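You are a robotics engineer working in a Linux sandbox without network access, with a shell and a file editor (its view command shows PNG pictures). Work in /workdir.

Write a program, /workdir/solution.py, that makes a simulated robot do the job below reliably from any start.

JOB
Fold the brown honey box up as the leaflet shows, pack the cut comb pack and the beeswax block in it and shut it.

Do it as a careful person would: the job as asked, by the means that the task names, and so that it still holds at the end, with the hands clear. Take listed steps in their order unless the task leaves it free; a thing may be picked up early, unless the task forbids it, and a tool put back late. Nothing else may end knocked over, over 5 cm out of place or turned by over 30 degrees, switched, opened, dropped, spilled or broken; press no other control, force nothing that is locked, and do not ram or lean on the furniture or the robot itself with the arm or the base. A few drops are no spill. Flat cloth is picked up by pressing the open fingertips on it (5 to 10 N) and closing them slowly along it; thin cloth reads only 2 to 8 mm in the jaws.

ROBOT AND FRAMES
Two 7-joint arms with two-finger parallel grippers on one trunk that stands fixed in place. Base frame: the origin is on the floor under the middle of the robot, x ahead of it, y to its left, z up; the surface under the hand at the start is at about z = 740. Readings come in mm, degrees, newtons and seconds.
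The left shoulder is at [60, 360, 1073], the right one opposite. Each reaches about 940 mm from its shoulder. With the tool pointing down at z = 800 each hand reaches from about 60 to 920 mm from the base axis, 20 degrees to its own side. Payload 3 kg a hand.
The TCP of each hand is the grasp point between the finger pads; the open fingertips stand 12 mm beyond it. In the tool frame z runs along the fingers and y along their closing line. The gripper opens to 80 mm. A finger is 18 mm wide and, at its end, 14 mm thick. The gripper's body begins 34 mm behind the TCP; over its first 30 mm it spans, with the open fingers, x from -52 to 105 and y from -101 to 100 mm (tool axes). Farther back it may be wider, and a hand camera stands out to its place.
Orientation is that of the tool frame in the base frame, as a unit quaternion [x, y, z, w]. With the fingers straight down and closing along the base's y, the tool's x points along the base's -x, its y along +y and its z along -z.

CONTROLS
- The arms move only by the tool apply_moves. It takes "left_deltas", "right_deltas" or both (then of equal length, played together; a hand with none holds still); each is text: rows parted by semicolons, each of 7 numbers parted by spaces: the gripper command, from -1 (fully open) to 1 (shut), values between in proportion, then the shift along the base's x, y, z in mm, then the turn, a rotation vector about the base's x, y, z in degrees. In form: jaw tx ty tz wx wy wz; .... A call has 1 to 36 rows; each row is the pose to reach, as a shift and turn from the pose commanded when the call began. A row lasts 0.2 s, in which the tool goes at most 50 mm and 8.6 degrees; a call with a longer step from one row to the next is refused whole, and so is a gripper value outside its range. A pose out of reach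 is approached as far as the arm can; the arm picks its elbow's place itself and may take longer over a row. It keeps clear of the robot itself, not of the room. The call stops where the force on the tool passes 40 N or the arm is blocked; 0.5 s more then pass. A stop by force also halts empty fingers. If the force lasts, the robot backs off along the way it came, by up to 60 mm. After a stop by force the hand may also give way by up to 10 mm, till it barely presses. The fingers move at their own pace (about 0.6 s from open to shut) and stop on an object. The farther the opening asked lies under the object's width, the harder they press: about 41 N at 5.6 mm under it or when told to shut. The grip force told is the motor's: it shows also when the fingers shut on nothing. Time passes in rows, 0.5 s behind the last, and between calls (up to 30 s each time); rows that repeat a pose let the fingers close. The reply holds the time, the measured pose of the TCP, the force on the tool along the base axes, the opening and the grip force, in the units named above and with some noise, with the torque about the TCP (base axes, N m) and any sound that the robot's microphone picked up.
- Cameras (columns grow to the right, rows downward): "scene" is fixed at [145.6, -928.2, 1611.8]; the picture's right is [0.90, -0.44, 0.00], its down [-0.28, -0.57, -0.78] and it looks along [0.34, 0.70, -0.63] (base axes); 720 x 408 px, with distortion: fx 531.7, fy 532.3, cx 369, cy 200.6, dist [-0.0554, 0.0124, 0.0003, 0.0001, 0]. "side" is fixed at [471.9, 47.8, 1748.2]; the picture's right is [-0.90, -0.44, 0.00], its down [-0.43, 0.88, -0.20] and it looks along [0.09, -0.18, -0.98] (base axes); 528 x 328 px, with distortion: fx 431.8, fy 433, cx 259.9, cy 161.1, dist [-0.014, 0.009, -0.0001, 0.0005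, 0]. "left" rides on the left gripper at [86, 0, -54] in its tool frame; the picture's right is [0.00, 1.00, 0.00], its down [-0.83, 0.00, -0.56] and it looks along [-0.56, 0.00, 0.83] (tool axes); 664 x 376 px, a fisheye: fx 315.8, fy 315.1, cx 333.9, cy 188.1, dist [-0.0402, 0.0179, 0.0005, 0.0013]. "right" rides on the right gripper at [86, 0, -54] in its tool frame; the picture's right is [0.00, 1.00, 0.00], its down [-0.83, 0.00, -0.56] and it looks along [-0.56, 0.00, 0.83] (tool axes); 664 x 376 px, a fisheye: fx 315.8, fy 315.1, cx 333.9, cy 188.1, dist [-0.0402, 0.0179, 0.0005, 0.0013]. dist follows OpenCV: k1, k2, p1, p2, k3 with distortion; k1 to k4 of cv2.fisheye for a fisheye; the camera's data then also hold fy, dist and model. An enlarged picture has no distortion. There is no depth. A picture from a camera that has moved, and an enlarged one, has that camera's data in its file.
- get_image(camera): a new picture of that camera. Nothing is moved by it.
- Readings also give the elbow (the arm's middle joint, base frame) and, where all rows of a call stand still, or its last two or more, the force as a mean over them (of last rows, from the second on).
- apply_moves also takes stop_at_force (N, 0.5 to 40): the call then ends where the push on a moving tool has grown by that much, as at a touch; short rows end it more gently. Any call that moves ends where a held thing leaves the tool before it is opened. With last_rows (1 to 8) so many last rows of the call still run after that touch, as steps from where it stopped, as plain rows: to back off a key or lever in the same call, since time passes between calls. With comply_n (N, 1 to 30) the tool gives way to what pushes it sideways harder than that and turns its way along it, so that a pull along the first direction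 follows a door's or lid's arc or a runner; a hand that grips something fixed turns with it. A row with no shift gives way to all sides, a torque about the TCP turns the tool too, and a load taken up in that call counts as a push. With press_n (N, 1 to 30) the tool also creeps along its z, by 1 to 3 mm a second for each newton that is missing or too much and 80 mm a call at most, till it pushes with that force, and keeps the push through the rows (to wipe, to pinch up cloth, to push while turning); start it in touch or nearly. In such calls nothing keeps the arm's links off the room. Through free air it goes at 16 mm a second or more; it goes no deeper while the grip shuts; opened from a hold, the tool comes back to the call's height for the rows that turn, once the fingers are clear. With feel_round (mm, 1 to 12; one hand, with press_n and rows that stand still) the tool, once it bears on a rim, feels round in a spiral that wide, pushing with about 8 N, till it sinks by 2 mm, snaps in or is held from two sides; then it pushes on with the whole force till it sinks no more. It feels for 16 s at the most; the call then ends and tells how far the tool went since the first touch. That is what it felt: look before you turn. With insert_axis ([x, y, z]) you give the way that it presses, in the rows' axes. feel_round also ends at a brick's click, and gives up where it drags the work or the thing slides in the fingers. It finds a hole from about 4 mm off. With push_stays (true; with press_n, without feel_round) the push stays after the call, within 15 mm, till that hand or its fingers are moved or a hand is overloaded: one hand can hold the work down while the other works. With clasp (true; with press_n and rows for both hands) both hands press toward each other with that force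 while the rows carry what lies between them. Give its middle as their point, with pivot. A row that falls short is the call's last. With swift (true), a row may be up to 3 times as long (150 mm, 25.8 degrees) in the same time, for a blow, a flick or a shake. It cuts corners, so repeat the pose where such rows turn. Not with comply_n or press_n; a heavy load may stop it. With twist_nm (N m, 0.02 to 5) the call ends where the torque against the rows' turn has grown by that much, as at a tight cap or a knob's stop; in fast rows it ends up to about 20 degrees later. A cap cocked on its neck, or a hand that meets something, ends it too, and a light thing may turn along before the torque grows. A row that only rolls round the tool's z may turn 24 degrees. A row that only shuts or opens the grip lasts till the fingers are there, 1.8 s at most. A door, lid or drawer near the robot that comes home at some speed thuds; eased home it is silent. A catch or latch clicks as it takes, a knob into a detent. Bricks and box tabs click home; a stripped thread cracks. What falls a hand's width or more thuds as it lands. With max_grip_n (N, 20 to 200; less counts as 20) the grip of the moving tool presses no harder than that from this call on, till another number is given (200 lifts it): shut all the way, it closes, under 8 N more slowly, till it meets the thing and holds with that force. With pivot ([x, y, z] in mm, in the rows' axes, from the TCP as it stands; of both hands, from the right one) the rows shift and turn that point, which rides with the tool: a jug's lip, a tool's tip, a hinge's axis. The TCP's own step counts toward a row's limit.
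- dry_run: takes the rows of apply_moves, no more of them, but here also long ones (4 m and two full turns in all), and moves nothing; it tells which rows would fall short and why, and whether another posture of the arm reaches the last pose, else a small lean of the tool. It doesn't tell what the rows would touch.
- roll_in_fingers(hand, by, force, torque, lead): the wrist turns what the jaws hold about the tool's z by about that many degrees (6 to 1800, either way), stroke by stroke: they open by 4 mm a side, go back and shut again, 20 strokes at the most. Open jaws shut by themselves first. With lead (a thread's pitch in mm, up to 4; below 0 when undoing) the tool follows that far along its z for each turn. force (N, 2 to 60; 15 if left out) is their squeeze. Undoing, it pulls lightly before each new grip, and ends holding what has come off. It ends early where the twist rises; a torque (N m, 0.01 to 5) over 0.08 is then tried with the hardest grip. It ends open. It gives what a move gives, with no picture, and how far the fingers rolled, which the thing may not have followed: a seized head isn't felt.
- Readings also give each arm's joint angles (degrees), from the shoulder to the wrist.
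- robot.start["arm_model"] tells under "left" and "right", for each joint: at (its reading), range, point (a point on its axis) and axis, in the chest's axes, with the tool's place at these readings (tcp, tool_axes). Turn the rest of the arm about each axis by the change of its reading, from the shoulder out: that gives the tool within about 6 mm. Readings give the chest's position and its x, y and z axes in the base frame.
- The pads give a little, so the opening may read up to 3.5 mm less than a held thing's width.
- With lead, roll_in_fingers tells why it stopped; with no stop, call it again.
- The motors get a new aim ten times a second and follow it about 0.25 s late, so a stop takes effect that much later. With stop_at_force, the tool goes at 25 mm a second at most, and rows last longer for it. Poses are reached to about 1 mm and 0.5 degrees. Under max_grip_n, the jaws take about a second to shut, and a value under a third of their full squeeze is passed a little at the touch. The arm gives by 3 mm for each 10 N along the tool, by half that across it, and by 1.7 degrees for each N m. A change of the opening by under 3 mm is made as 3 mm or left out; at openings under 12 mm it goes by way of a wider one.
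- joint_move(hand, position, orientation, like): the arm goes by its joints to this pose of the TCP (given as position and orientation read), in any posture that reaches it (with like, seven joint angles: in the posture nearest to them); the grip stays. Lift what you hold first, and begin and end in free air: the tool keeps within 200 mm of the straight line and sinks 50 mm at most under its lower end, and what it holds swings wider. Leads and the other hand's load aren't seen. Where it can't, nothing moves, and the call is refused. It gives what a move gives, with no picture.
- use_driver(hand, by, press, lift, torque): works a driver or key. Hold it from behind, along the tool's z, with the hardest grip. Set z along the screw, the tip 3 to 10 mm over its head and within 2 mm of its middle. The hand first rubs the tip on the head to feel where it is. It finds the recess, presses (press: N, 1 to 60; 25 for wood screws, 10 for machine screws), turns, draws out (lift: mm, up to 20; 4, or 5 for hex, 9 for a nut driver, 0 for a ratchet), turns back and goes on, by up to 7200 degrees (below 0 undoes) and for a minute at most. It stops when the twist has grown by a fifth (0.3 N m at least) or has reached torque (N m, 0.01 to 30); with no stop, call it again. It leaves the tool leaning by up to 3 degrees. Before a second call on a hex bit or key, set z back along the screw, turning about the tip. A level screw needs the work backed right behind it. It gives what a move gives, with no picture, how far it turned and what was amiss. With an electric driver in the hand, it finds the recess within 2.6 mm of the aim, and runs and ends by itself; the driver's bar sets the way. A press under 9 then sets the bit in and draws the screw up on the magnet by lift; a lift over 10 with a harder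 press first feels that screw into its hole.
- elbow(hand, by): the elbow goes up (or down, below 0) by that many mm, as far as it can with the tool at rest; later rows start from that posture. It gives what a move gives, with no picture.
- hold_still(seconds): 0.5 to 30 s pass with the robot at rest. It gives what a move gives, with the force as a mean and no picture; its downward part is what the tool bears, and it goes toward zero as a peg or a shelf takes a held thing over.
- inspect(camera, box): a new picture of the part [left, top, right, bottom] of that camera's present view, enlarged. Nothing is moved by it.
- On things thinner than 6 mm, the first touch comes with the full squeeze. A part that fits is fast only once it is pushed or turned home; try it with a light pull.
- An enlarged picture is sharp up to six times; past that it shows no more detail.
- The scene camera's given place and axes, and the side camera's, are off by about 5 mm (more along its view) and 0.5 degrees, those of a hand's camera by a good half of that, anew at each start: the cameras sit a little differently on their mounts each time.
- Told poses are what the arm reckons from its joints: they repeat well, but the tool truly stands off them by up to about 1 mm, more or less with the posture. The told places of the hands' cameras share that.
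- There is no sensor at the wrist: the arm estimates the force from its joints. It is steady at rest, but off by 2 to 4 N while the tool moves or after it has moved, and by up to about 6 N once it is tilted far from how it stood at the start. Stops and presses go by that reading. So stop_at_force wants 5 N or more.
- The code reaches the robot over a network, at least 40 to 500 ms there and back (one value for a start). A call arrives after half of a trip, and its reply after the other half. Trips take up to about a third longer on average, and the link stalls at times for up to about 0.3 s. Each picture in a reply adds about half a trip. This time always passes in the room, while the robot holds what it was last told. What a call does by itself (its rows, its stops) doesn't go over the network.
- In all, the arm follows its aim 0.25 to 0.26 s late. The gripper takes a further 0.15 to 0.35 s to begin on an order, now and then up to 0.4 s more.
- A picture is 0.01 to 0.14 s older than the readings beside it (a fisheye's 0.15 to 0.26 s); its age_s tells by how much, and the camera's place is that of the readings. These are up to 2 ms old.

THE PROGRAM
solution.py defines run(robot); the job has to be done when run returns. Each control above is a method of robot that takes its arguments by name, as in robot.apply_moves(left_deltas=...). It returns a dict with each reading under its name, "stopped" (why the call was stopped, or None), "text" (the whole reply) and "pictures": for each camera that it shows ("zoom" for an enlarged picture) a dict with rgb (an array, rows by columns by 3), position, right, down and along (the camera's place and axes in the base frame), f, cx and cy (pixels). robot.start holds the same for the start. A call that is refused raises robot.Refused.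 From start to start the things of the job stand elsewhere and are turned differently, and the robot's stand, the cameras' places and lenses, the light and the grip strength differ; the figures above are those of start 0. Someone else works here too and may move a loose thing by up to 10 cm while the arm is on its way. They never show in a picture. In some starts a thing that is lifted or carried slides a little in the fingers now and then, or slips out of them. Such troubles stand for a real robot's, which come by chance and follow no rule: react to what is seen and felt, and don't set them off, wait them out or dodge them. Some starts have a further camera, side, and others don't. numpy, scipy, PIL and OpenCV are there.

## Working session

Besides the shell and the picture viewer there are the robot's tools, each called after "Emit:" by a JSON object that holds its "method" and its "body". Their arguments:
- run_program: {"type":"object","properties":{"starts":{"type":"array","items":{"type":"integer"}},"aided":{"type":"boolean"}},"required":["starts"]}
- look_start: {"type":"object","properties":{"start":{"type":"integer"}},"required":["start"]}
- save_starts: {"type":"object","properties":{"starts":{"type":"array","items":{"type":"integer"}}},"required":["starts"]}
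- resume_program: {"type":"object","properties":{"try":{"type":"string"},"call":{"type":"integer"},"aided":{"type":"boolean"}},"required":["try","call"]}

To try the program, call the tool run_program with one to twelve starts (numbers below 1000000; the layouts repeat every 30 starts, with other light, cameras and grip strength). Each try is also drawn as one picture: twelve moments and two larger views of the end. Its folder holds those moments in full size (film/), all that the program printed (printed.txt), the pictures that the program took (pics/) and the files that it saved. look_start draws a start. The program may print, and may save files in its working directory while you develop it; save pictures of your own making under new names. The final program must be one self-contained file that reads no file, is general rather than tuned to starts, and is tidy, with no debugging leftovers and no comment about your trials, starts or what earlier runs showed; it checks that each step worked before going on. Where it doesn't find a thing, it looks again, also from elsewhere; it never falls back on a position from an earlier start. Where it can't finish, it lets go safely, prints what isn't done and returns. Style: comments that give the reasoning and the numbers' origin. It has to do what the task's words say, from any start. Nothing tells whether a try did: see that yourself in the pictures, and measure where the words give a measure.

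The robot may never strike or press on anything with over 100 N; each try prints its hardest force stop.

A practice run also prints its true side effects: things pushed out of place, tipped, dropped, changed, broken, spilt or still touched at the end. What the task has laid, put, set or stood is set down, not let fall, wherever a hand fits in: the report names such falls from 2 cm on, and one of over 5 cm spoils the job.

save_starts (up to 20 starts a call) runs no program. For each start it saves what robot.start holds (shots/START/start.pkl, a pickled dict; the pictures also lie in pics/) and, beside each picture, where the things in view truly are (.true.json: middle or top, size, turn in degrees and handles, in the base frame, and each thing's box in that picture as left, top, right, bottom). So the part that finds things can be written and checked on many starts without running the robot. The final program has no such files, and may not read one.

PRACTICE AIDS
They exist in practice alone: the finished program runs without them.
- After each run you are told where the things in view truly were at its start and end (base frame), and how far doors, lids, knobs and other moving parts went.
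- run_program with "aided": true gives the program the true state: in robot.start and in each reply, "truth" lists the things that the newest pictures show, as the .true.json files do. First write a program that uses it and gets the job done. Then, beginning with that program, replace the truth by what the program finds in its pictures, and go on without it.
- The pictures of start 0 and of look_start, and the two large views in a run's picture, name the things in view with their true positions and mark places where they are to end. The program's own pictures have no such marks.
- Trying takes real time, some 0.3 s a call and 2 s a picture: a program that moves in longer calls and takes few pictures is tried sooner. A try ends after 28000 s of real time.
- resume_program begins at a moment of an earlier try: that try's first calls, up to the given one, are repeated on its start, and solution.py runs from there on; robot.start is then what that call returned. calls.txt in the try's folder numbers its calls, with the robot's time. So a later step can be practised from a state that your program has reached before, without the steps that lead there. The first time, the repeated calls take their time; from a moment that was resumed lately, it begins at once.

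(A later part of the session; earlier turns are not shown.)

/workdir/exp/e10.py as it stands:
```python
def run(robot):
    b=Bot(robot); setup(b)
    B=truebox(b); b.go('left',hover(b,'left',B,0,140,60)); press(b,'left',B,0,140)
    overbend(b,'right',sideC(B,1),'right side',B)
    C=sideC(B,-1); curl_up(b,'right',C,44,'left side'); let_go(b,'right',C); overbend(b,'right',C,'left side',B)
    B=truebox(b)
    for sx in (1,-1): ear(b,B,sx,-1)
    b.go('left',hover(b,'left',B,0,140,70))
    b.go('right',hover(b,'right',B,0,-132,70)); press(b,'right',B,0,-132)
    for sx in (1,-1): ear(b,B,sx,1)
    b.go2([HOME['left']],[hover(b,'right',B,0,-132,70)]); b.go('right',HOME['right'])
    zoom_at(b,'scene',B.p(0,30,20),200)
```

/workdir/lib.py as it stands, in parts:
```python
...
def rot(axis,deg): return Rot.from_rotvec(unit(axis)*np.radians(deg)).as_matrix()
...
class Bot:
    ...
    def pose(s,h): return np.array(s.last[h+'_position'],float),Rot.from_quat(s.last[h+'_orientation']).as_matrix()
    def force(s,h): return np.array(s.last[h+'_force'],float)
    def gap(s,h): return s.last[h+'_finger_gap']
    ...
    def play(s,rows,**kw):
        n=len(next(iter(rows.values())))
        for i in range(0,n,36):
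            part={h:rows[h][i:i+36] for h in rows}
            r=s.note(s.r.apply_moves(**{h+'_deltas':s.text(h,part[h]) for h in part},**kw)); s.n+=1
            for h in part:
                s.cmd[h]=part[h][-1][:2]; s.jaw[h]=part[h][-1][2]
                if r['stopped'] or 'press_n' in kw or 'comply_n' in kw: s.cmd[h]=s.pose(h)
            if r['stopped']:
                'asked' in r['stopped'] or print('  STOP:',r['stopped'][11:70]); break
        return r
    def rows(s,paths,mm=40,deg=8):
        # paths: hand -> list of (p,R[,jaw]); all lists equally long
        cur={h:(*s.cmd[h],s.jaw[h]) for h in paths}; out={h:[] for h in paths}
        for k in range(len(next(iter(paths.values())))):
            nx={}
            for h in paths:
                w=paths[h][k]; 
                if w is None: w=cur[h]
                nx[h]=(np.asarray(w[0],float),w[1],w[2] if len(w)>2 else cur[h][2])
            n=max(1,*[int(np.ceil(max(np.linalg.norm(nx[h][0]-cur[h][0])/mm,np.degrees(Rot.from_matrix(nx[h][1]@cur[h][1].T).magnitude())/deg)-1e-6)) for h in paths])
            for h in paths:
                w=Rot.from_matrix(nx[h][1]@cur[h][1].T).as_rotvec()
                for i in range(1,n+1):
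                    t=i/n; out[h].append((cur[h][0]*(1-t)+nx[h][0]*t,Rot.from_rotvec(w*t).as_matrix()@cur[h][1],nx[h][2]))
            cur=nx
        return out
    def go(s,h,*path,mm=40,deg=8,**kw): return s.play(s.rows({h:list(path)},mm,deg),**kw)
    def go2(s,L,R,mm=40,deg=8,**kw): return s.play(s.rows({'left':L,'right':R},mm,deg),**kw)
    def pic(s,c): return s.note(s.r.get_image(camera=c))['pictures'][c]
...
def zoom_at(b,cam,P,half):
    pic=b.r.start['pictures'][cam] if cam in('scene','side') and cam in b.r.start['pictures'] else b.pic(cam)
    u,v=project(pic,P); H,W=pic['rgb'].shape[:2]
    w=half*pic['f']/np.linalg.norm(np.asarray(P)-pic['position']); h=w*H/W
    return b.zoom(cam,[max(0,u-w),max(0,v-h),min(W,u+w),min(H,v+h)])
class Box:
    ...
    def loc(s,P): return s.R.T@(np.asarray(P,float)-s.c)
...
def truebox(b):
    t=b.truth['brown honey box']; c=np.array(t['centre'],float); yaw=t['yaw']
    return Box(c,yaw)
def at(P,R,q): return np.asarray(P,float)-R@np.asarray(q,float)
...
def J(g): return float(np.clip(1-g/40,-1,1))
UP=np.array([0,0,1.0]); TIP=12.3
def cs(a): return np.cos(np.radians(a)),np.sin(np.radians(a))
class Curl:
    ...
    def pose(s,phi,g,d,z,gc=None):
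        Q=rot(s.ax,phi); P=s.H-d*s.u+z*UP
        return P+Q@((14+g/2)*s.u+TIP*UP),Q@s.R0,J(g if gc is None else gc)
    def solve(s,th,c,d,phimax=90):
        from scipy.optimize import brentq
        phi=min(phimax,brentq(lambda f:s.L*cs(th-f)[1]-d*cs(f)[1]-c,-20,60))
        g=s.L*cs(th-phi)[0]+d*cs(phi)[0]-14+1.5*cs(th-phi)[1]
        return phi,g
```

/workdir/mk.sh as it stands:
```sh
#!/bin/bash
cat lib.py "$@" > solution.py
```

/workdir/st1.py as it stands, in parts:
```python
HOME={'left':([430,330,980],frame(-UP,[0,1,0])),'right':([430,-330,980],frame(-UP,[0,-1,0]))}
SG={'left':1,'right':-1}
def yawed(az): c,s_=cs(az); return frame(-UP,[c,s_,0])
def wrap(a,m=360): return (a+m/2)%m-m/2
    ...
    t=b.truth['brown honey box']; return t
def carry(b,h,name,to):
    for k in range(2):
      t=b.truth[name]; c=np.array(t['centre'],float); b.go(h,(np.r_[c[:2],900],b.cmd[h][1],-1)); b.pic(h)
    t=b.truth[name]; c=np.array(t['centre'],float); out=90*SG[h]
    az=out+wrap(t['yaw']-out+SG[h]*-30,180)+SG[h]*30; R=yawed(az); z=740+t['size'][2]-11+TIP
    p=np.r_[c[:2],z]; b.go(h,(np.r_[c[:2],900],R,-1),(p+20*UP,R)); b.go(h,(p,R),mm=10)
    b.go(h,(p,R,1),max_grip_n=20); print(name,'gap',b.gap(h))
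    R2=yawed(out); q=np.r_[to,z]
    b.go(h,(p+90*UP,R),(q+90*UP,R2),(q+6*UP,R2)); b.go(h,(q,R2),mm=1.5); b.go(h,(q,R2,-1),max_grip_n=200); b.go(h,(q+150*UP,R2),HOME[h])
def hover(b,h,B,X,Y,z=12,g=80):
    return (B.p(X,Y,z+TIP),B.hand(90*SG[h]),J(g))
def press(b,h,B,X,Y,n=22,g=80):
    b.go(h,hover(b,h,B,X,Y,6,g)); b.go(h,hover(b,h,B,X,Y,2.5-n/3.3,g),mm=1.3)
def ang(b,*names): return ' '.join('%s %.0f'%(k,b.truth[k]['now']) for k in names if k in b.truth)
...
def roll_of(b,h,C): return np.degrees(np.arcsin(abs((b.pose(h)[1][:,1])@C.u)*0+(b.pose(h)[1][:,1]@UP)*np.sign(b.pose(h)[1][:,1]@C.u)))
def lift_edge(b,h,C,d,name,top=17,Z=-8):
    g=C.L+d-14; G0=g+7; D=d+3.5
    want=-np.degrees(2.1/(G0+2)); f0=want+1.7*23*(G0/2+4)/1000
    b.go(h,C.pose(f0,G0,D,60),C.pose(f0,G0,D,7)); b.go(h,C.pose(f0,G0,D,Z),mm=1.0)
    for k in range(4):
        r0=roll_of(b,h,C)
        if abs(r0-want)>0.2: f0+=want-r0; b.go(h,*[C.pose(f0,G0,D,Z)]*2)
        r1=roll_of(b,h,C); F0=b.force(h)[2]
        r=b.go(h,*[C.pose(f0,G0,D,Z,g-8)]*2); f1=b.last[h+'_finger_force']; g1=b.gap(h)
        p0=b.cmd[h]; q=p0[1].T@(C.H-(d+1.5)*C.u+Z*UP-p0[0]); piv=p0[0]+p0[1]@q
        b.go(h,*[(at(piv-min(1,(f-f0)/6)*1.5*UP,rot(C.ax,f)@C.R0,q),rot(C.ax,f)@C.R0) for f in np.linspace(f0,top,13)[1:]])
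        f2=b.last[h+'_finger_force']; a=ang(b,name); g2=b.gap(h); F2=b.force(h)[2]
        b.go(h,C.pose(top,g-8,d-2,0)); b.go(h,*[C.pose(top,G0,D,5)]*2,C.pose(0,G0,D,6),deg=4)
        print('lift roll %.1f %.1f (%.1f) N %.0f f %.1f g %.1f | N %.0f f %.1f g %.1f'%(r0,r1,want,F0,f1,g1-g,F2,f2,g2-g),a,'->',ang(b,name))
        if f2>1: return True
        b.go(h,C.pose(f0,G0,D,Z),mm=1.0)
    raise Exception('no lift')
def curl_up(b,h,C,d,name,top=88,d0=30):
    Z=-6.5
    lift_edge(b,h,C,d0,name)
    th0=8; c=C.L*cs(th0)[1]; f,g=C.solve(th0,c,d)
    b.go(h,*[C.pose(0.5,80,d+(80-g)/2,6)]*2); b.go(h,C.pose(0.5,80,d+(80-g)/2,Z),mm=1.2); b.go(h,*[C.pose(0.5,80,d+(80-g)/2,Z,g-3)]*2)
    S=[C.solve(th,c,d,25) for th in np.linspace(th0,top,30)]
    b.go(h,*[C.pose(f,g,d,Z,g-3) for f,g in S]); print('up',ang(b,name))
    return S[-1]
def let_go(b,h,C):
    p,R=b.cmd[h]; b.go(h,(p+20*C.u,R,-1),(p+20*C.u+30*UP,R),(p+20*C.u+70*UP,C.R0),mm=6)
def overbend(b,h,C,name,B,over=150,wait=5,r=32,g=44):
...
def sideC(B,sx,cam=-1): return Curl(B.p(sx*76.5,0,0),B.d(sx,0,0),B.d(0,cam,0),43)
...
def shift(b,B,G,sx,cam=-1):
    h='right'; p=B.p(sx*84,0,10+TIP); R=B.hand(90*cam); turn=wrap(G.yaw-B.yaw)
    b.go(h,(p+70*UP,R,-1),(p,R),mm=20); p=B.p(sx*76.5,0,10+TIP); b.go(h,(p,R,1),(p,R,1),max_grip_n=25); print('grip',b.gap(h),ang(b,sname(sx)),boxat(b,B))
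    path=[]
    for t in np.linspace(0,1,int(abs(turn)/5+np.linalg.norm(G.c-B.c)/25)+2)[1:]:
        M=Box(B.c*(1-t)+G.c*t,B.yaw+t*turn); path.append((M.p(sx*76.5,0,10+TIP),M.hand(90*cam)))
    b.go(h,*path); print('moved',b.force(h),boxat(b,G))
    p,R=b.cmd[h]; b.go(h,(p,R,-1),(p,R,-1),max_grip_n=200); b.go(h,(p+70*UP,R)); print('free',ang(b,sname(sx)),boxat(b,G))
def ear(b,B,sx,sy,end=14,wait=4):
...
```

Emit:
{"method": "run_program", "body": {"starts": [5], "aided": true}}

```text
start 5: the program crashed; ended at 151 s after 74 calls; force stops 2, the hardest at 47 N; side effects: honey box lid is still touched; picture: runs/016_start5/film.png
truly, at the start (base frame, mm): brown honey box middle [481.0, -61.0, 741.0], turned -90.0 degrees; cut comb pack middle [527.0, 220.0, 750.0], turned -14.0 degrees; brown honey box inside top [483.0, -61.0, 743.0], turned -90.0 degrees; beeswax block middle [529.0, -324.0, 748.0], turned 92.0 degrees; brown honey box left lid wing middle [645.0, 28.0, 741.0], turned to 0.0 degrees (shut 90.0, open 0.0); brown honey box left back ear middle [563.0, 38.0, 741.0], turned to 0.0 degrees (shut 90.0, open 0.0); brown honey box left side middle [481.0, 37.0, 741.0], turned to 0.0 degrees (shut 90.0, open 0.0); brown honey box right back ear middle [565.0, -158.0, 741.0], turned to 0.0 degrees (shut 90.0, open 0.0); brown honey box lid middle [643.0, -60.0, 741.0], turned to -0.0 degrees (shut 90.0, open 0.0); brown honey box back wall middle [565.0, -60.0, 741.0], turned to -0.0 degrees (shut 90.0, open 0.0); brown honey box right side middle [482.0, -159.0, 741.0], turned to 0.0 degrees (shut 90.0, open 0.0); brown honey box lid flap middle [716.0, -59.0, 741.0], turned to 0.0 degrees (shut 90.0, open 0.0); brown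 honey box right lid wing middle [646.0, -148.0, 741.0], turned to 0.0 degrees (shut 90.0, open 0.0); leaflet middle [885.0, -42.0, 873.0], turned -87.0 degrees; brown honey box left front ear middle [395.0, 36.0, 741.0], turned to -0.0 degrees (shut 90.0, open 0.0); brown honey box right front ear middle [397.0, -160.0, 741.0], turned to -0.0 degrees (shut 90.0, open 0.0)
truly, at the end (base frame, mm): brown honey box middle [485.0, 19.0, 742.0], turned -67.0 degrees; cut comb pack middle [597.0, 259.0, 750.0], turned -16.0 degrees; brown honey box inside top [487.0, 20.0, 743.0], turned -67.0 degrees; beeswax block middle [420.0, -449.0, 748.0], turned 90.0 degrees; brown honey box lid middle [633.0, 83.0, 741.0], turned to 0.1 degrees (shut 90.0, open 0.0); brown honey box back wall middle [562.0, 52.0, 741.0], turned to -0.1 degrees (shut 90.0, open 0.0); brown honey box left lid wing middle [601.0, 165.0, 741.0], turned to 0.1 degrees (shut 90.0, open 0.0); brown honey box right lid wing middle [670.0, 3.0, 742.0], turned to 0.2 degrees (shut 90.0, open 0.0); brown honey box lid flap middle [701.0, 112.0, 741.0], turned to 0.0 degrees (shut 90.0, open 0.0); brown honey box right back ear middle [600.0, -38.0, 744.0], turned to 0.1 degrees (shut 90.0, open 0.0); brown honey box left back ear middle [523.0, 142.0, 742.0], turned to 0.4 degrees (shut 90.0, open 0.0); brown honey box right side middle [524.0, -71.0, 744.0], turned to 6.6 degrees (shut 90.0, open 0.0); brown honey box right front ear middle [445.0, -104.0, 744.0], turned to -0.0 degrees (shut 90.0, open 0.0); brown honey box left side middle [447.0, 109.0, 742.0], turned to 0.1 degrees (shut 90.0, open 0.0); brown honey box front wall middle [409.0, -14.0, 742.0], turned to 0.1 degrees (shut 90.0, open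 0.0); brown honey box wall top middle [386.0, -23.0, 742.0], turned to 0.0 degrees (shut 90.0, open 0.0)
truly, parts that move: brown honey box left lid wing turns from 90 (shut) to 0 (open) degrees: 0 at the start, 0 to 0.1 on the way, 0.1 at the end; brown honey box left back ear turns from 90 (shut) to 0 (open) degrees: 0 at the start, 0 to 0.4 on the way, 0.4 at the end; brown honey box left side turns from 90 (shut) to 0 (open) degrees: 0 at the start, 0 to 0.1 on the way, 0.1 at the end; brown honey box right back ear turns from 90 (shut) to 0 (open) degrees: 0 at the start, 0 to 0.1 on the way, 0.1 at the end; brown honey box lid turns from 90 (shut) to 0 (open) degrees: -0 at the start, -0.2 to 0.1 on the way, 0.1 at the end; brown honey box back wall turns from 90 (shut) to 0 (open) degrees: -0 at the start, -0.1 to 0.2 on the way, -0.1 at the end; brown honey box right side turns from 90 (shut) to 0 (open) degrees: 0 at the start, 0 to 26.8 on the way, 6.6 at the end; brown honey box lid flap turns from 90 (shut) to 0 (open) degrees: 0 at the start, 0 to 0 on the way, 0 at the end
cut comb pack gap 0.0
beeswax block gap 47.5
  STOP: row 1 (right hand): the force on the tool passed its limit 
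lift roll -1.7 -1.7 (-1.8) N 24 f 17.9 g 0.3 | N 19 f 12.1 g -2.1 right side 27 -> right side 8
up right side 8
  STOP: row 3 (right hand): the force on the tool passed its limit 
grip 0.0 right side 5 [box [-40.   4.   2.] yaw -93 tilt 0]
moved [ 0.7 -0.4 -3. ] [box [24. 65.  2.] yaw -67 tilt 0]
free right side 6 [box [24. 65.  2.] yaw -67 tilt 0]
over right side 6 [-0.6 -0.8 -2.9] -> right side 6 [box [1.3 0.5 2. ] yaw -67 tilt 0]
lift roll -1.1 -1.1 (-1.8) N -1 f 0.1 g -8.0 | N -4 f 0.0 g -8.0 left side 0 -> left side 0
lift roll -1.4 -1.4 (-1.8) N -1 f 0.0 g -8.0 | N -3 f 0.0 g -8.0 left side 0 -> left side 0
lift roll -1.6 -1.6 (-1.8) N -1 f 0.1 g -8.0 | N -2 f 0.0 g -8.0 left side 0 -> left side 0
lift roll -1.2 -1.2 (-1.8) N 0 f 0.0 g -8.0 | N -1 f 0.0 g -8.0 left side 0 -> left side 0
Traceback (most recent call last):
  File "solution.py", line 203, in run
    C=sideC(B,-1); curl_up(b,'right',C,44,'left side'); let_go(b,'right',C); overbend(b,'right',C,'left side',B)
                   ~~~~~~~^^^^^^^^^^^^^^^^^^^^^^^^^^^^
  File "solution.py", line 153, in curl_up
    lift_edge(b,h,C,d0,name)
    ~~~~~~~~~^^^^^^^^^^^^^^^
  File "solution.py", line 150, in lift_edge
    raise Exception('no lift')
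Exception: no lift
```

```bash
cd /workdir; python3 - <<'E'
s=open('lib.py').read()
s=s.replace("            if r['stopped']:\n","            s.log(part,r)\n            if r['stopped']:\n")
s=s.replace("    def rows(s,paths","""    def log(s,part,r):
        import traceback
        st=[f for f in traceback.extract_stack() if f.filename.endswith('solution.py') and f.name not in('log','play','go','go2','<lambda>')][-1]
        t=s.truth.get('brown honey box'); out='%6.1f %s:%d '%(r['time_s'],st.name,st.lineno)
        if t:
            B=Box(t['centre'],t['yaw']); out+='box %.0f %.0f %.0f y%.0f t%.0f '%(*t['centre'],t['yaw'],t['tilt'])
            for h in part:
                p,R=s.pose(h); g=s.gap(h); a=B.loc(p+R@[0,-g/2,12.3]); c=B.loc(p+R@[0,g/2,12.3]); F=B.R.T@s.force(h)
                out+='%s(%.1f %.1f %.1f)(%.1f %.1f %.1f) g%.1f f%.1f F(%.0f %.0f %.0f) e%.0f '%(h[0].upper(),*a,*c,g,s.last[h+'_finger_force'],*F,np.linalg.norm(p-part[h][-1][0]))
            ch={k:round(v['now']) for k,v in s.truth.items() if 'now' in v}; old=getattr(s,'old',{}); s.old=ch
            out+=' '.join('%s=%d'%(''.join(w[0] for w in k.split()),v) for k,v in ch.items() if old.get(k,0)!=v)
        if r['stopped']: out+=' STOP '+r['stopped'][:80]
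        for l in r['text'].split('\\n'):
            if 'sound' in l or 'click' in l: out+=' '+l[:80]
        open('log.txt','a').write(out+'\\n')
    def rows(s,paths""")
open('lib.py','w').write(s)
s=open('st1.py').read()
i=s.index('def carry'); j=s.index('def hover')
s=s[:i]+'''def carry(b,h,name,to):
    for k in range(3):
        t=b.truth[name]; c=np.array(t['centre'],float); out=90*SG[h]
        az=out+wrap(t['yaw']-out+SG[h]*-30,180)+SG[h]*30; R=yawed(az); z=740+t['size'][2]-11+TIP
        p=np.r_[c[:2],z]; b.go(h,(np.r_[c[:2],900],R,-1),(p+50*UP,R)); b.pic('side')
        if np.linalg.norm(b.truth[name]['centre']-c)>3: print('moved'); continue
        b.go(h,(p,R),mm=10); b.go(h,(p,R,1),max_grip_n=20); print(name,'gap',b.gap(h))
        if b.gap(h)>30: break
        b.go(h,(p+100*UP,R,-1))
    R2=yawed(out); q=np.r_[to,z]
    b.go(h,(p+90*UP,R),(q+90*UP,R2),(q+6*UP,R2)); b.go(h,(q,R2),mm=1.5); b.go(h,(q,R2,-1),max_grip_n=200); b.go(h,(q+150*UP,R2),HOME[h])
'''+s[j:]
s=s.replace("b.go(h,C.pose(top,g-8,d-2,0)); b.go(h,*[C.pose(top,G0,D,5)]*2,C.pose(0,G0,D,6),deg=4)",
"p,R=b.cmd[h]; b.go(h,(p,R,J(G0)),(p,R,J(G0))); b.go(h,(p+8*UP,R),(p+14*UP,R),C.pose(0,G0,D,6),deg=4)")
s=s.replace("d+(80-g)/2,Z,g-3)]*2)","d+(80-g)/2,Z,g-7)]*2)").replace("C.pose(f,g,d,Z,g-3) for f,g in S","C.pose(f,g,d,Z,g-np.interp(g,[45,60],[3,7])) for f,g in S")
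s=s.replace("    return S[-1]","    assert b.truth[name]['now']>60\n    return S[-1]")
open('st1.py','w').write(s)
E
./mk.sh st1.py exp/e10.py
```

```text
(no output)
```

Emit:
{"method": "run_program", "body": {"starts": [5], "aided": true}}

```text
start 5: the program crashed; ended at 66 s after 29 calls; force stops 0; side effects: honey box is still touched; picture: runs/017_start5/film.png
truly, at the start (base frame, mm): brown honey box middle [481.0, -61.0, 741.0], turned -90.0 degrees; cut comb pack middle [527.0, 220.0, 750.0], turned -14.0 degrees; brown honey box inside top [483.0, -61.0, 743.0], turned -90.0 degrees; beeswax block middle [529.0, -324.0, 748.0], turned 92.0 degrees; brown honey box left lid wing middle [645.0, 28.0, 741.0], turned to 0.0 degrees (shut 90.0, open 0.0); brown honey box left back ear middle [563.0, 38.0, 741.0], turned to 0.0 degrees (shut 90.0, open 0.0); brown honey box left side middle [481.0, 37.0, 741.0], turned to 0.0 degrees (shut 90.0, open 0.0); brown honey box right back ear middle [565.0, -158.0, 741.0], turned to 0.0 degrees (shut 90.0, open 0.0); brown honey box lid middle [643.0, -60.0, 741.0], turned to -0.0 degrees (shut 90.0, open 0.0); brown honey box back wall middle [565.0, -60.0, 741.0], turned to -0.0 degrees (shut 90.0, open 0.0); brown honey box right side middle [482.0, -159.0, 741.0], turned to 0.0 degrees (shut 90.0, open 0.0); brown honey box lid flap middle [716.0, -59.0, 741.0], turned to 0.0 degrees (shut 90.0, open 0.0); brown honey box right lid wing middle [646.0, -148.0, 741.0], turned to 0.0 degrees (shut 90.0, open 0.0); leaflet middle [885.0, -42.0, 873.0], turned -87.0 degrees; brown honey box left front ear middle [395.0, 36.0, 741.0], turned to -0.0 degrees (shut 90.0, open 0.0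); brown honey box right front ear middle [397.0, -160.0, 741.0], turned to -0.0 degrees (shut 90.0, open 0.0)
truly, at the end (base frame, mm): brown honey box middle [484.0, -55.0, 741.0], turned -91.0 degrees; cut comb pack middle [420.0, 449.0, 750.0], turned -90.0 degrees; brown honey box inside top [486.0, -55.0, 743.0], turned -91.0 degrees; beeswax block middle [420.0, -449.0, 748.0], turned 90.0 degrees; brown honey box right side middle [483.0, -153.0, 744.0], turned to 7.6 degrees (shut 90.0, open 0.0); brown honey box right back ear middle [566.0, -153.0, 744.0], turned to 0.1 degrees (shut 90.0, open 0.0); brown honey box right front ear middle [398.0, -152.0, 744.0], turned to 0.0 degrees (shut 90.0, open 0.0); brown honey box front wall middle [401.0, -54.0, 742.0], turned to 0.0 degrees (shut 90.0, open 0.0); brown honey box back wall middle [568.0, -56.0, 741.0], turned to 0.1 degrees (shut 90.0, open 0.0); brown honey box wall top middle [376.0, -54.0, 742.0], turned to -0.0 degrees (shut 90.0, open 0.0); brown honey box inner wall middle [352.0, -54.0, 742.0], turned to -0.0 degrees (shut 90.0, open 0.0); brown honey box right lid wing middle [647.0, -144.0, 742.0], turned to 0.0 degrees (shut 90.0, open 0.0); brown honey box left side middle [485.0, 43.0, 742.0], turned to 0.2 degrees (shut 90.0, open 0.0); brown honey box lid middle [646.0, -57.0, 742.0], turned to -0.1 degrees (shut 90.0, open 0.0); brown honey box left back ear middle [568.0, 42.0, 742.0], turned to 0.2 degrees (shut 90.0, open 0.0); brown honey box left front ear middle [400.0, 44.0, 742.0], turned to -0.0 degrees (shut 90.0, open 0.0)
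truly, parts that move: brown honey box left lid wing turns from 90 (shut) to 0 (open) degrees: 0 at the start, 0 to 0 on the way, 0 at the end; brown honey box left back ear turns from 90 (shut) to 0 (open) degrees: 0 at the start, 0 to 0.2 on the way, 0.2 at the end; brown honey box left side turns from 90 (shut) to 0 (open) degrees: 0 at the start, 0 to 0.2 on the way, 0.2 at the end; brown honey box right back ear turns from 90 (shut) to 0 (open) degrees: 0 at the start, 0 to 0.1 on the way, 0.1 at the end; brown honey box lid turns from 90 (shut) to 0 (open) degrees: -0 at the start, -0.1 to -0 on the way, -0.1 at the end; brown honey box back wall turns from 90 (shut) to 0 (open) degrees: -0 at the start, -0 to 0.2 on the way, 0.1 at the end; brown honey box right side turns from 90 (shut) to 0 (open) degrees: 0 at the start, 0 to 26.7 on the way, 7.6 at the end; brown honey box lid flap turns from 90 (shut) to 0 (open) degrees: 0 at the start, 0 to 0 on the way, 0 at the end
cut comb pack gap 55.4
beeswax block gap 47.5
lift roll -1.8 -1.8 (-1.8) N 24 f 17.0 g 0.2 | N 19 f 11.7 g -2.2 right side 27 -> right side 8
up right side 8
Traceback (most recent call last):
  File "solution.py", line 219, in run
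    b=Bot(robot); setup(b)
                  ~~~~~^^^
  File "solution.py", line 216, in setup
    b.pic('side'); B=truebox(b); C=sideC(B,1); curl_up(b,'right',C,44,'right side'); let_go(b,'right',C)
                                               ~~~~~~~^^^^^^^^^^^^^^^^^^^^^^^^^^^^^
  File "solution.py", line 176, in curl_up
    assert b.truth[name]['now']>60
           ^^^^^^^^^^^^^^^^^^^^^^^
AssertionError
```

```bash
cd /workdir; tail -14 runs/017_start5/log.txt
```

```text
  27.6 carry:144 box 481 -61 741 y-90 t0 R(388.7 -37.5 12.7)(388.7 -85.0 12.5) g47.5 f21.7 F(0 -0 -0) e1 
  29.1 carry:144 box 481 -61 741 y-90 t0 R(388.7 -37.2 6.8)(388.7 -84.7 6.6) g47.5 f22.4 F(-0 -2 -2) e1 
  30.3 carry:144 box 481 -61 741 y-90 t0 R(388.8 -20.9 6.8)(388.8 -100.9 6.6) g80.0 f0.0 F(-0 -2 -1) e1 
  32.5 carry:144 box 481 -61 741 y-90 t0 R(268.6 -11.4 227.6)(268.4 -91.4 227.6) g80.0 f0.1 F(0 -0 -2) e1 
  36.2 lift_edge:155 box 481 -61 741 y-90 t0 R(122.5 -0.0 6.9)(56.5 -0.0 7.5) g66.0 f0.0 F(-0 -1 -1) e1 
  39.8 lift_edge:155 box 481 -61 741 y-90 t0 R(122.1 0.5 0.3)(56.7 0.1 2.4) g65.5 f0.1 F(3 -8 24) e10 
  45.6 lift_edge:160 box 482 -61 741 y-89 t0 R(119.2 -1.9 0.7)(60.1 -0.9 2.3) g59.2 f17.0 F(3 -7 23) e10 
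  49.2 lift_edge:162 box 482 -61 741 y-89 t0 R(114.4 -1.7 19.9)(59.7 -0.7 4.8) g56.8 f11.7 F(7 -3 19) e9 rs=27
  51.6 lift_edge:164 box 484 -49 741 y-91 t0 R(130.1 0.8 23.2)(66.7 -0.2 6.0) g65.7 f0.1 F(1 1 2) e11 rs=8
  53.7 lift_edge:164 box 483 -50 741 y-91 t0 R(133.9 0.0 6.4)(67.7 -1.4 6.4) g66.2 f0.2 F(0 -1 -1) e1 
  55.3 curl_up:173 box 483 -50 741 y-91 t0 R(134.1 0.6 6.7)(54.1 -1.1 6.3) g80.0 f0.0 F(1 -1 -3) e0 
  58.1 curl_up:173 box 483 -50 741 y-91 t0 R(133.1 1.0 1.1)(53.9 -1.0 2.5) g79.2 f0.0 F(4 -5 20) e8 
  59.6 curl_up:173 box 484 -53 741 y-91 t0 R(121.3 1.2 1.4)(54.1 -0.4 2.4) g67.2 f2.6 F(-4 -2 16) e9 
  66.2 curl_up:175 box 484 -55 741 y-91 t0 R(93.4 0.2 24.9)(54.1 -0.3 7.0) g43.2 f0.0 F(10 1 15) e7 
```

```bash
cd /workdir; python3 - <<'E'
s=open('st1.py').read()
i=s.index('def lift_edge'); j=s.index('def let_go')
s=s[:i]+'''def stroke(b,h,C,d,th0,th1,name,back=True,Z=-8):
    g=C.L*cs(th0)[0]+1.5*cs(th0)[1]+d-14; G0=min(80,g+8); D=d+(G0-g)/2
    want=-np.degrees((2.1 if th0<1 else 1.2)/(G0+2)); f0=want+1.7*23*(G0/2+4)/1000
    b.go(h,C.pose(f0,G0,D,b.cmd[h][0][2]-740-TIP),C.pose(f0,G0,D,7)); b.go(h,C.pose(f0,G0,D,Z),mm=1.2)
    r0=roll_of(b,h,C)
    if abs(r0-want)>0.2: f0+=want-r0; b.go(h,*[C.pose(f0,G0,D,Z)]*2)
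    for k in range(3):
        ask=g-8-6*k; b.go(h,*[C.pose(f0,G0,D,Z,ask)]*2); f1=b.last[h+'_finger_force']
        if f1>5: break
    else: raise Exception('no edge')
    g1=b.gap(h); d1=d+g1-g; mid=C.H+(G0/2+14-D)*C.u; H0=C.H
    C.H=mid-(g1/2+14-d1)*C.u
    c=max(0,C.L*cs(th0)[1]-1); S=[C.solve(th,c,d1,26) for th in np.linspace(th0,th1,int((th1-th0)/2.5)+2)]
    off=lambda f:f+f0*max(0,1-f/10)
    zz=lambda f:Z-1.5*min(1,max(f,0)/6)
    sq=lambda th:np.interp(th,[50,85],[6,3])
    ths=np.linspace(th0,th1,len(S))
    b.go(h,*[C.pose(off(f),g,d1,zz(f),min(ask,g-sq(t))) for (f,g),t in zip(S,ths)])
    f2=b.last[h+'_finger_force']; a=ang(b,name); g2=b.gap(h)
    if back:
        rest=max(0,0.6*(th1-14)-8)
        b.go(h,*[C.pose(off(f),g+k,d1,zz(f)) for (f,g),t,k in list(zip(S,ths,np.interp(ths,[rest,th1],[4,0])))[::-1] if t>=rest][::2])
        p,R=b.cmd[h]; b.go(h,(p+10*UP,R),(p+17*UP,R))
    print('stroke roll %.1f (%.1f) f %.1f dg %.1f dH %.1f| f %.1f g %.1f'%(r0,want,f1,g1-g,(C.H-H0)@C.u,f2,g2-S[-1][1]),a,'->',ang(b,name), 'Herr %.1f'%((b.truth[name]['pivot']-C.H)@C.u))
    return f2
def curl_up(b,h,C,d,name,top=88,d0=30):
    b.go(h,C.pose(0,70,d0,60))
    stroke(b,h,C,d0,0,40,name)
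    stroke(b,h,C,d,15,top,name)
    assert b.truth[name]['now']>30
'''+s[j:]
s=s.replace("; let_go(b,'right',C)","; b.go('right',(b.cmd['right'][0]+60*UP,C.R0,-1))")
open('st1.py','w').write(s)
s=open('exp/e10.py').read()
s=s.replace("; let_go(b,'right',C)","; b.go('right',(b.cmd['right'][0]+60*UP,C.R0,-1))")
open('exp/e10.py','w').write(s)
E
cat > exp/e11.py <<'E'
def run(robot):
    b=Bot(robot); b.pic('side'); B=truebox(b); C=sideC(B,1); curl_up(b,'right',C,44,'right side'); b.go('right',(b.cmd['right'][0]+60*UP,C.R0,-1))
    shift(b,truebox(b),G,1)
    B=truebox(b); assert abs(B.yaw)<15
    b.go('left',hover(b,'left',B,0,140,60)); press(b,'left',B,0,140)
    overbend(b,'right',sideC(B,1),'right side',B)
    b.go('left',hover(b,'left',B,0,140,10))
    C=sideC(truebox(b),-1); curl_up(b,'right',C,44,'left side'); b.go('right',(b.cmd['right'][0]+60*UP,C.R0,-1))
    B=truebox(b); press(b,'left',B,0,140); overbend(b,'right',sideC(B,-1),'left side',B)
    B=truebox(b)
    for sx in (1,-1): ear(b,B,sx,-1)
    b.go('left',hover(b,'left',B,0,140,70))
    b.go('right',hover(b,'right',B,0,-132,70)); press(b,'right',B,0,-132)
    for sx in (1,-1): ear(b,B,sx,1)
    b.go2([HOME['left']],[hover(b,'right',B,0,-132,70)]); b.go('right',HOME['right'])
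    zoom_at(b,'scene',B.p(0,30,20),200)
E
./mk.sh st1.py exp/e11.py; grep -n "" runs/017_start5/calls.txt | sed -n 18,23p
```

```text
18:18 32.5 s apply_moves
19:19 32.7 s get_image
20:20 36.2 s apply_moves
21:21 39.8 s apply_moves
22:22 45.6 s apply_moves
23:23 49.2 s apply_moves
```

Emit:
{"method": "resume_program", "body": {"try": "017_start5", "call": 19, "aided": true}}

```text
start 5: the program crashed; ended at 74 s after 15 calls; force stops 1, the hardest at 40 N; side effects: none; picture: runs/018_start5/film.png
truly, at the start (base frame, mm): brown honey box middle [481.0, -61.0, 741.0], turned -90.0 degrees; cut comb pack middle [527.0, 220.0, 750.0], turned -14.0 degrees; brown honey box inside top [483.0, -61.0, 743.0], turned -90.0 degrees; beeswax block middle [529.0, -324.0, 748.0], turned 92.0 degrees; brown honey box left lid wing middle [645.0, 28.0, 741.0], turned to 0.0 degrees (shut 90.0, open 0.0); brown honey box left back ear middle [563.0, 38.0, 741.0], turned to 0.0 degrees (shut 90.0, open 0.0); brown honey box left side middle [481.0, 37.0, 741.0], turned to 0.0 degrees (shut 90.0, open 0.0); brown honey box right back ear middle [565.0, -158.0, 741.0], turned to 0.0 degrees (shut 90.0, open 0.0); brown honey box lid middle [643.0, -60.0, 741.0], turned to -0.0 degrees (shut 90.0, open 0.0); brown honey box back wall middle [565.0, -60.0, 741.0], turned to -0.0 degrees (shut 90.0, open 0.0); brown honey box right side middle [482.0, -159.0, 741.0], turned to 0.0 degrees (shut 90.0, open 0.0); brown honey box lid flap middle [716.0, -59.0, 741.0], turned to 0.0 degrees (shut 90.0, open 0.0); brown honey box right lid wing middle [646.0, -148.0, 741.0], turned to 0.0 degrees (shut 90.0, open 0.0); leaflet middle [885.0, -42.0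, 873.0], turned -87.0 degrees; brown honey box left front ear middle [395.0, 36.0, 741.0], turned to -0.0 degrees (shut 90.0, open 0.0); brown honey box right front ear middle [397.0, -160.0, 741.0], turned to -0.0 degrees (shut 90.0, open 0.0)
truly, at the end (base frame, mm): brown honey box middle [482.0, -54.0, 742.0], turned -89.0 degrees; cut comb pack middle [420.0, 449.0, 750.0], turned -90.0 degrees; brown honey box inside top [483.0, -54.0, 743.0], turned -89.0 degrees; beeswax block middle [420.0, -449.0, 748.0], turned 90.0 degrees; brown honey box right side middle [483.0, -152.0, 742.0], turned to 1.0 degrees (shut 90.0, open 0.0); brown honey box right front ear middle [398.0, -153.0, 742.0], turned to 0.4 degrees (shut 90.0, open 0.0); brown honey box right back ear middle [566.0, -150.0, 742.0], turned to 0.7 degrees (shut 90.0, open 0.0); brown honey box front wall middle [398.0, -55.0, 742.0], turned to 0.8 degrees (shut 90.0, open 0.0); brown honey box back wall middle [565.0, -53.0, 742.0], turned to 0.0 degrees (shut 90.0, open 0.0); brown honey box wall top middle [374.0, -55.0, 742.0], turned to -0.1 degrees (shut 90.0, open 0.0); brown honey box inner wall middle [349.0, -55.0, 742.0], turned to -0.0 degrees (shut 90.0, open 0.0); brown honey box right lid wing middle [647.0, -139.0, 742.0], turned to 0.0 degrees (shut 90.0, open 0.0); brown honey box left side middle [480.0, 45.0, 742.0], turned to 0.1 degrees (shut 90.0, open 0.0); brown honey box lid middle [643.0, -52.0, 742.0], turned to -0.0 degrees (shut 90.0, open 0.0); brown honey box left front ear middle [395.0, 43.0, 742.0], turned to 0.2 degrees (shut 90.0, open 0.0); brown honey box left back ear middle [563.0, 45.0, 742.0], turned to 0.3 degrees (shut 90.0, open 0.0)
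truly, parts that move: brown honey box left lid wing turns from 90 (shut) to 0 (open) degrees: 0 at the start, 0 to 0 on the way, 0 at the end; brown honey box left back ear turns from 90 (shut) to 0 (open) degrees: 0 at the start, 0 to 0.3 on the way, 0.3 at the end; brown honey box left side turns from 90 (shut) to 0 (open) degrees: 0 at the start, 0 to 0.1 on the way, 0.1 at the end; brown honey box right back ear turns from 90 (shut) to 0 (open) degrees: 0 at the start, 0 to 0.7 on the way, 0.7 at the end; brown honey box lid turns from 90 (shut) to 0 (open) degrees: -0 at the start, -0.3 to -0 on the way, -0 at the end; brown honey box back wall turns from 90 (shut) to 0 (open) degrees: -0 at the start, -0 to 0.2 on the way, 0 at the end; brown honey box right side turns from 90 (shut) to 0 (open) degrees: 0 at the start, 0 to 1 on the way, 1 at the end; brown honey box lid flap turns from 90 (shut) to 0 (open) degrees: 0 at the start, 0 to 0 on the way, 0 at the end
stroke roll -1.6 (-1.7) f 13.8 dg -1.2 dH -0.6| f 0.0 g -5.8 right side 0 -> right side 0 Herr -0.9
  STOP: row 1 (right hand): the force on the tool passed its limit 
stroke roll -0.7 (-0.8) f 10.6 dg -9.1 dH -4.6| f 0.1 g -5.4 right side 1 -> right side 1 Herr -2.3
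Traceback (most recent call last):
  File "solution.py", line 223, in run
    b=Bot(robot); b.pic('side'); B=truebox(b); C=sideC(B,1); curl_up(b,'right',C,44,'right side'); b.go('right',(b.cmd['right'][0]+60*UP,C.R0,-1))
                                                             ~~~~~~~^^^^^^^^^^^^^^^^^^^^^^^^^^^^^
  File "solution.py", line 181, in curl_up
    assert b.truth[name]['now']>30
           ^^^^^^^^^^^^^^^^^^^^^^^
AssertionError
```

```bash
cd /workdir; tail -15 runs/018_start5/log.txt
```

```text
  36.0 curl_up:178 box 481 -61 741 y-90 t0 R(130.5 0.1 59.8)(60.5 0.4 59.6) g70.0 f0.1 F(3 -1 -1) e0 
  37.2 stroke:155 box 481 -61 741 y-90 t0 R(123.9 -0.2 6.7)(56.9 -0.0 6.9) g67.0 f0.1 F(-2 0 -1) e0 
  40.5 stroke:155 box 481 -61 741 y-90 t0 R(122.9 0.7 0.6)(56.6 0.4 2.4) g66.4 f0.1 F(2 -6 22) e10 
  46.3 stroke:159 box 482 -61 741 y-89 t0 R(118.9 -1.4 0.9)(61.1 -0.5 2.4) g57.8 f13.8 F(1 -4 22) e10 
  50.7 stroke:169 box 482 -62 741 y-89 t0 R(105.5 -0.9 24.8)(61.1 0.1 6.0) g48.3 f0.0 F(8 2 20) e8 
  54.1 stroke:173 box 483 -60 741 y-89 t0 R(120.8 -1.4 8.4)(61.1 -0.2 2.7) g60.0 f0.1 F(3 -2 24) e10 
  55.1 stroke:174 box 481 -60 741 y-89 t0 R(122.8 -2.1 16.1)(61.9 -0.9 8.7) g61.4 f0.1 F(-1 1 -4) e1 
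  56.2 stroke:155 box 481 -60 741 y-89 t0 R(123.5 -2.5 8.6)(43.5 -1.1 7.4) g80.0 f0.1 F(1 1 -2) e1 
  59.4 stroke:155 box 482 -60 741 y-89 t0 R(122.1 -2.7 1.5)(43.0 -1.8 2.5) g79.1 f0.1 F(5 -5 22) e9 
  60.6 stroke:159 box 481 -55 741 y-89 t0 R(124.9 -1.1 1.9)(49.4 -0.2 3.5) g75.5 f0.1 F(2 1 -2) e10 rs=1 STOP stopped in row 1 (right hand): the force on the tool passed its limit at 40 N (t
  62.1 stroke:159 box 482 -53 741 y-89 t0 R(119.4 -0.8 2.2)(56.6 -0.1 2.4) g62.8 f10.6 F(2 -6 21) e10 rbe=1 fw=1
  69.0 stroke:169 box 483 -55 741 y-89 t0 R(85.3 -1.1 20.7)(55.1 -0.6 6.3) g33.5 f0.1 F(5 -1 22) e9 
  73.1 stroke:173 box 483 -52 741 y-89 t0 R(116.5 -0.5 17.0)(55.9 0.6 3.6) g62.1 f0.0 F(-1 0 20) e10 
  74.2 stroke:174 box 482 -54 742 y-89 t0 R(117.5 -3.0 24.5)(56.5 -1.9 9.0) g62.9 f0.1 F(1 1 -2) e2 
```

```bash
cd /workdir; cat > exp/e12.py <<'E'
def trial(b,h,zt,s,Z,seat,d=30,lean=0):
    B=truebox(b); C=sideC(B,1); name='right side'
    g=C.L+d-14; G0=g+6; D=d+3; N=(2.4-Z)*2.25
    want=-np.degrees((2.6-zt)/(G0+2)); f0=want+1.7*N*(G0/2+4)/1000
    b.go(h,C.pose(f0,G0,D,9),C.pose(f0,G0,D,5)); b.go(h,C.pose(f0,G0,D,Z),mm=1.2)
    r0=roll_of(b,h,C)
    if abs(r0-want)>0.15: f0+=want-r0; b.go(h,C.pose(f0,G0,D,Z))
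    def oz():
        p,R=b.pose(h); g=b.gap(h); return min((p+R@[0,k*g/2,12.3])[2] for k in(1,-1))-740
    st=''
    if seat:
        r=b.go(h,C.pose(f0,G0,D,Z,g-2)); st+='!'*bool(r['stopped']); f0-=seat; b.go(h,C.pose(f0,G0,D,Z,g-2),deg=0.3); 
    r=b.go(h,C.pose(f0,G0,D,Z,g-s)); st+='!'*bool(r['stopped'])
    f1=b.last[h+'_finger_force']; z1=oz(); g1=b.gap(h); N1=b.force(h)[2]
    p0=b.cmd[h]; q=p0[1].T@(C.H-(d+1.5)*C.u+Z*UP-p0[0]); piv=p0[0]+p0[1]@q
    P=[(at(piv,rot(C.ax,f)@C.R0,q),rot(C.ax,f)@C.R0) for f in np.linspace(f0,8,7)]
    b.go(h,*P[1:]); print(zt,s,Z,seat,st,'z %.1f f %.1f dg %.1f N %.0f -> f %.1f th %.0f'%(z1,f1,g1-g,N1,b.last[h+'_finger_force'],b.truth[name]['now']))
    p,R=b.cmd[h]; b.go(h,(p+8*UP,R),(p+16*UP,R))
def run(robot):
    b=Bot(robot); b.pic('side'); h='right'
    b.go(h,sideC(truebox(b),1).pose(0,70,30,60))
    for zt,seat in ((0.5,0),(0.8,0),(1.1,0),(1.4,0),(1.0,1.5)):
        for s in (4,6,8,11):
            trial(b,h,zt,s,-7,seat)
E
sed -i "s/'asked' in r\['stopped'\] or print('  STOP:',r\['stopped'\]\[11:70\]); break/'asked' in r['stopped'] or print('  STOP',r['stopped'][11:30]); break/" lib.py; ./mk.sh st1.py exp/e12.py
```

```text
(no output)
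```

Emit:
{"method": "resume_program", "body": {"try": "017_start5", "call": 19, "aided": true}}

```text
start 5: the program ran to its end; ended at 271 s after 118 calls; force stops 6, the hardest at 40 N; side effects: none; picture: runs/019_start5/film.png
truly, at the start (base frame, mm): brown honey box middle [481.0, -61.0, 741.0], turned -90.0 degrees; cut comb pack middle [527.0, 220.0, 750.0], turned -14.0 degrees; brown honey box inside top [483.0, -61.0, 743.0], turned -90.0 degrees; beeswax block middle [529.0, -324.0, 748.0], turned 92.0 degrees; brown honey box left lid wing middle [645.0, 28.0, 741.0], turned to 0.0 degrees (shut 90.0, open 0.0); brown honey box left back ear middle [563.0, 38.0, 741.0], turned to 0.0 degrees (shut 90.0, open 0.0); brown honey box left side middle [481.0, 37.0, 741.0], turned to 0.0 degrees (shut 90.0, open 0.0); brown honey box right back ear middle [565.0, -158.0, 741.0], turned to 0.0 degrees (shut 90.0, open 0.0); brown honey box lid middle [643.0, -60.0, 741.0], turned to -0.0 degrees (shut 90.0, open 0.0); brown honey box back wall middle [565.0, -60.0, 741.0], turned to -0.0 degrees (shut 90.0, open 0.0); brown honey box right side middle [482.0, -159.0, 741.0], turned to 0.0 degrees (shut 90.0, open 0.0); brown honey box lid flap middle [716.0, -59.0, 741.0], turned to 0.0 degrees (shut 90.0, open 0.0); brown honey box right lid wing middle [646.0, -148.0, 741.0], turned to 0.0 degrees (shut 90.0, open 0.0); leaflet middle [885.0, -42.0, 873.0], turned -87.0 degrees; brown honey box left front ear middle [395.0, 36.0, 741.0], turned to -0.0 degrees (shut 90.0, open 0.0); brown honey box right front ear middle [397.0, -160.0, 741.0], turned to -0.0 degrees (shut 90.0, open 0.0)
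truly, at the end (base frame, mm): brown honey box middle [495.0, -10.0, 741.0], turned -89.0 degrees; cut comb pack middle [420.0, 449.0, 750.0], turned -90.0 degrees; brown honey box inside top [496.0, -10.0, 743.0], turned -89.0 degrees; beeswax block middle [420.0, -449.0, 748.0], turned 90.0 degrees; brown honey box right side middle [496.0, -108.0, 742.0], turned to 0.0 degrees (shut 90.0, open 0.0); brown honey box right back ear middle [578.0, -107.0, 742.0], turned to 1.2 degrees (shut 90.0, open 0.0); brown honey box right front ear middle [410.0, -109.0, 742.0], turned to 0.6 degrees (shut 90.0, open 0.0); brown honey box back wall middle [578.0, -9.0, 742.0], turned to 0.1 degrees (shut 90.0, open 0.0); brown honey box front wall middle [411.0, -11.0, 742.0], turned to 0.7 degrees (shut 90.0, open 0.0); brown honey box wall top middle [386.0, -11.0, 742.0], turned to -0.1 degrees (shut 90.0, open 0.0); brown honey box inner wall middle [362.0, -11.0, 742.0], turned to -0.1 degrees (shut 90.0, open 0.0); brown honey box right lid wing middle [659.0, -96.0, 742.0], turned to 0.0 degrees (shut 90.0, open 0.0); brown honey box lid middle [656.0, -8.0, 742.0], turned to -0.1 degrees (shut 90.0, open 0.0); brown honey box left side middle [494.0, 88.0, 742.0], turned to 0.5 degrees (shut 90.0, open 0.0); brown honey box left back ear middle [576.0, 89.0, 742.0], turned to 0.4 degrees (shut 90.0, open 0.0); brown honey box left front ear middle [408.0, 87.0, 742.0], turned to 0.3 degrees (shut 90.0, open 0.0)
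truly, parts that move: brown honey box left lid wing turns from 90 (shut) to 0 (open) degrees: 0 at the start, 0 to 0 on the way, 0 at the end; brown honey box left back ear turns from 90 (shut) to 0 (open) degrees: 0 at the start, 0 to 0.5 on the way, 0.4 at the end; brown honey box left side turns from 90 (shut) to 0 (open) degrees: 0 at the start, 0 to 0.5 on the way, 0.5 at the end; brown honey box right back ear turns from 90 (shut) to 0 (open) degrees: 0 at the start, 0 to 1.4 on the way, 1.2 at the end; brown honey box lid turns from 90 (shut) to 0 (open) degrees: -0 at the start, -0.4 to -0 on the way, -0.1 at the end; brown honey box back wall turns from 90 (shut) to 0 (open) degrees: -0 at the start, -0 to 0.4 on the way, 0.1 at the end; brown honey box right side turns from 90 (shut) to 0 (open) degrees: 0 at the start, -0.6 to 13.1 on the way, 0 at the end; brown honey box lid flap turns from 90 (shut) to 0 (open) degrees: 0 at the start, 0 to 0 on the way, 0 at the end
0.5 4 -7 0  z 0.7 f 12.7 dg 1.7 N 21 -> f 11.0 th 13
0.5 6 -7 0  z 0.9 f 12.7 dg 0.3 N 19 -> f 11.0 th 12
0.5 8 -7 0  z 0.9 f 11.0 dg -3.5 N 20 -> f 9.7 th 12
0.5 11 -7 0  z 0.8 f 12.6 dg -5.4 N 18 -> f 11.2 th 12
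  STOP row 1 (right hand):
0.8 4 -7 0 ! z 1.5 f 0.3 dg -3.8 N 0 -> f 0.1 th 1
0.8 6 -7 0  z 0.9 f 14.1 dg 0.8 N 22 -> f 12.0 th 13
0.8 8 -7 0  z 1.2 f 10.9 dg -3.5 N 18 -> f 9.5 th 11
0.8 11 -7 0  z 1.2 f 12.9 dg -4.7 N 20 -> f 11.8 th 11
  STOP row 1 (right hand):
1.1 4 -7 0 ! z 1.5 f 0.1 dg 2.8 N -1 -> f 0.0 th 1
  STOP row 1 (right hand):
1.1 6 -7 0 ! z 1.4 f 0.0 dg 1.2 N 3 -> f 0.1 th 1
1.1 8 -7 0  z 1.4 f 6.7 dg -4.7 N 22 -> f 5.5 th 12
1.1 11 -7 0  z 1.6 f 8.6 dg -6.8 N 19 -> f 7.6 th 11
  STOP row 1 (right hand):
1.4 4 -7 0 ! z 1.1 f 0.0 dg 2.2 N 2 -> f 0.0 th 1
1.4 6 -7 0  z 1.6 f 10.9 dg -1.1 N 17 -> f 0.0 th 0
  STOP row 1 (right hand):
1.4 8 -7 0 ! z 1.8 f 0.4 dg -8.0 N -2 -> f 0.0 th 1
  STOP row 1 (right hand):
1.4 11 -7 0 ! z 2.2 f 0.1 dg -6.0 N -2 -> f 0.1 th 1
1.0 4 -7 1.5  z 0.4 f 10.7 dg 0.6 N 22 -> f 9.2 th 13
1.0 6 -7 1.5  z 0.5 f 4.1 dg -3.9 N 21 -> f 3.4 th 12
1.0 8 -7 1.5  z 0.3 f 11.0 dg -2.8 N 22 -> f 9.4 th 13
1.0 11 -7 1.5  z 0.3 f 12.7 dg -5.1 N 22 -> f 11.1 th 13
```

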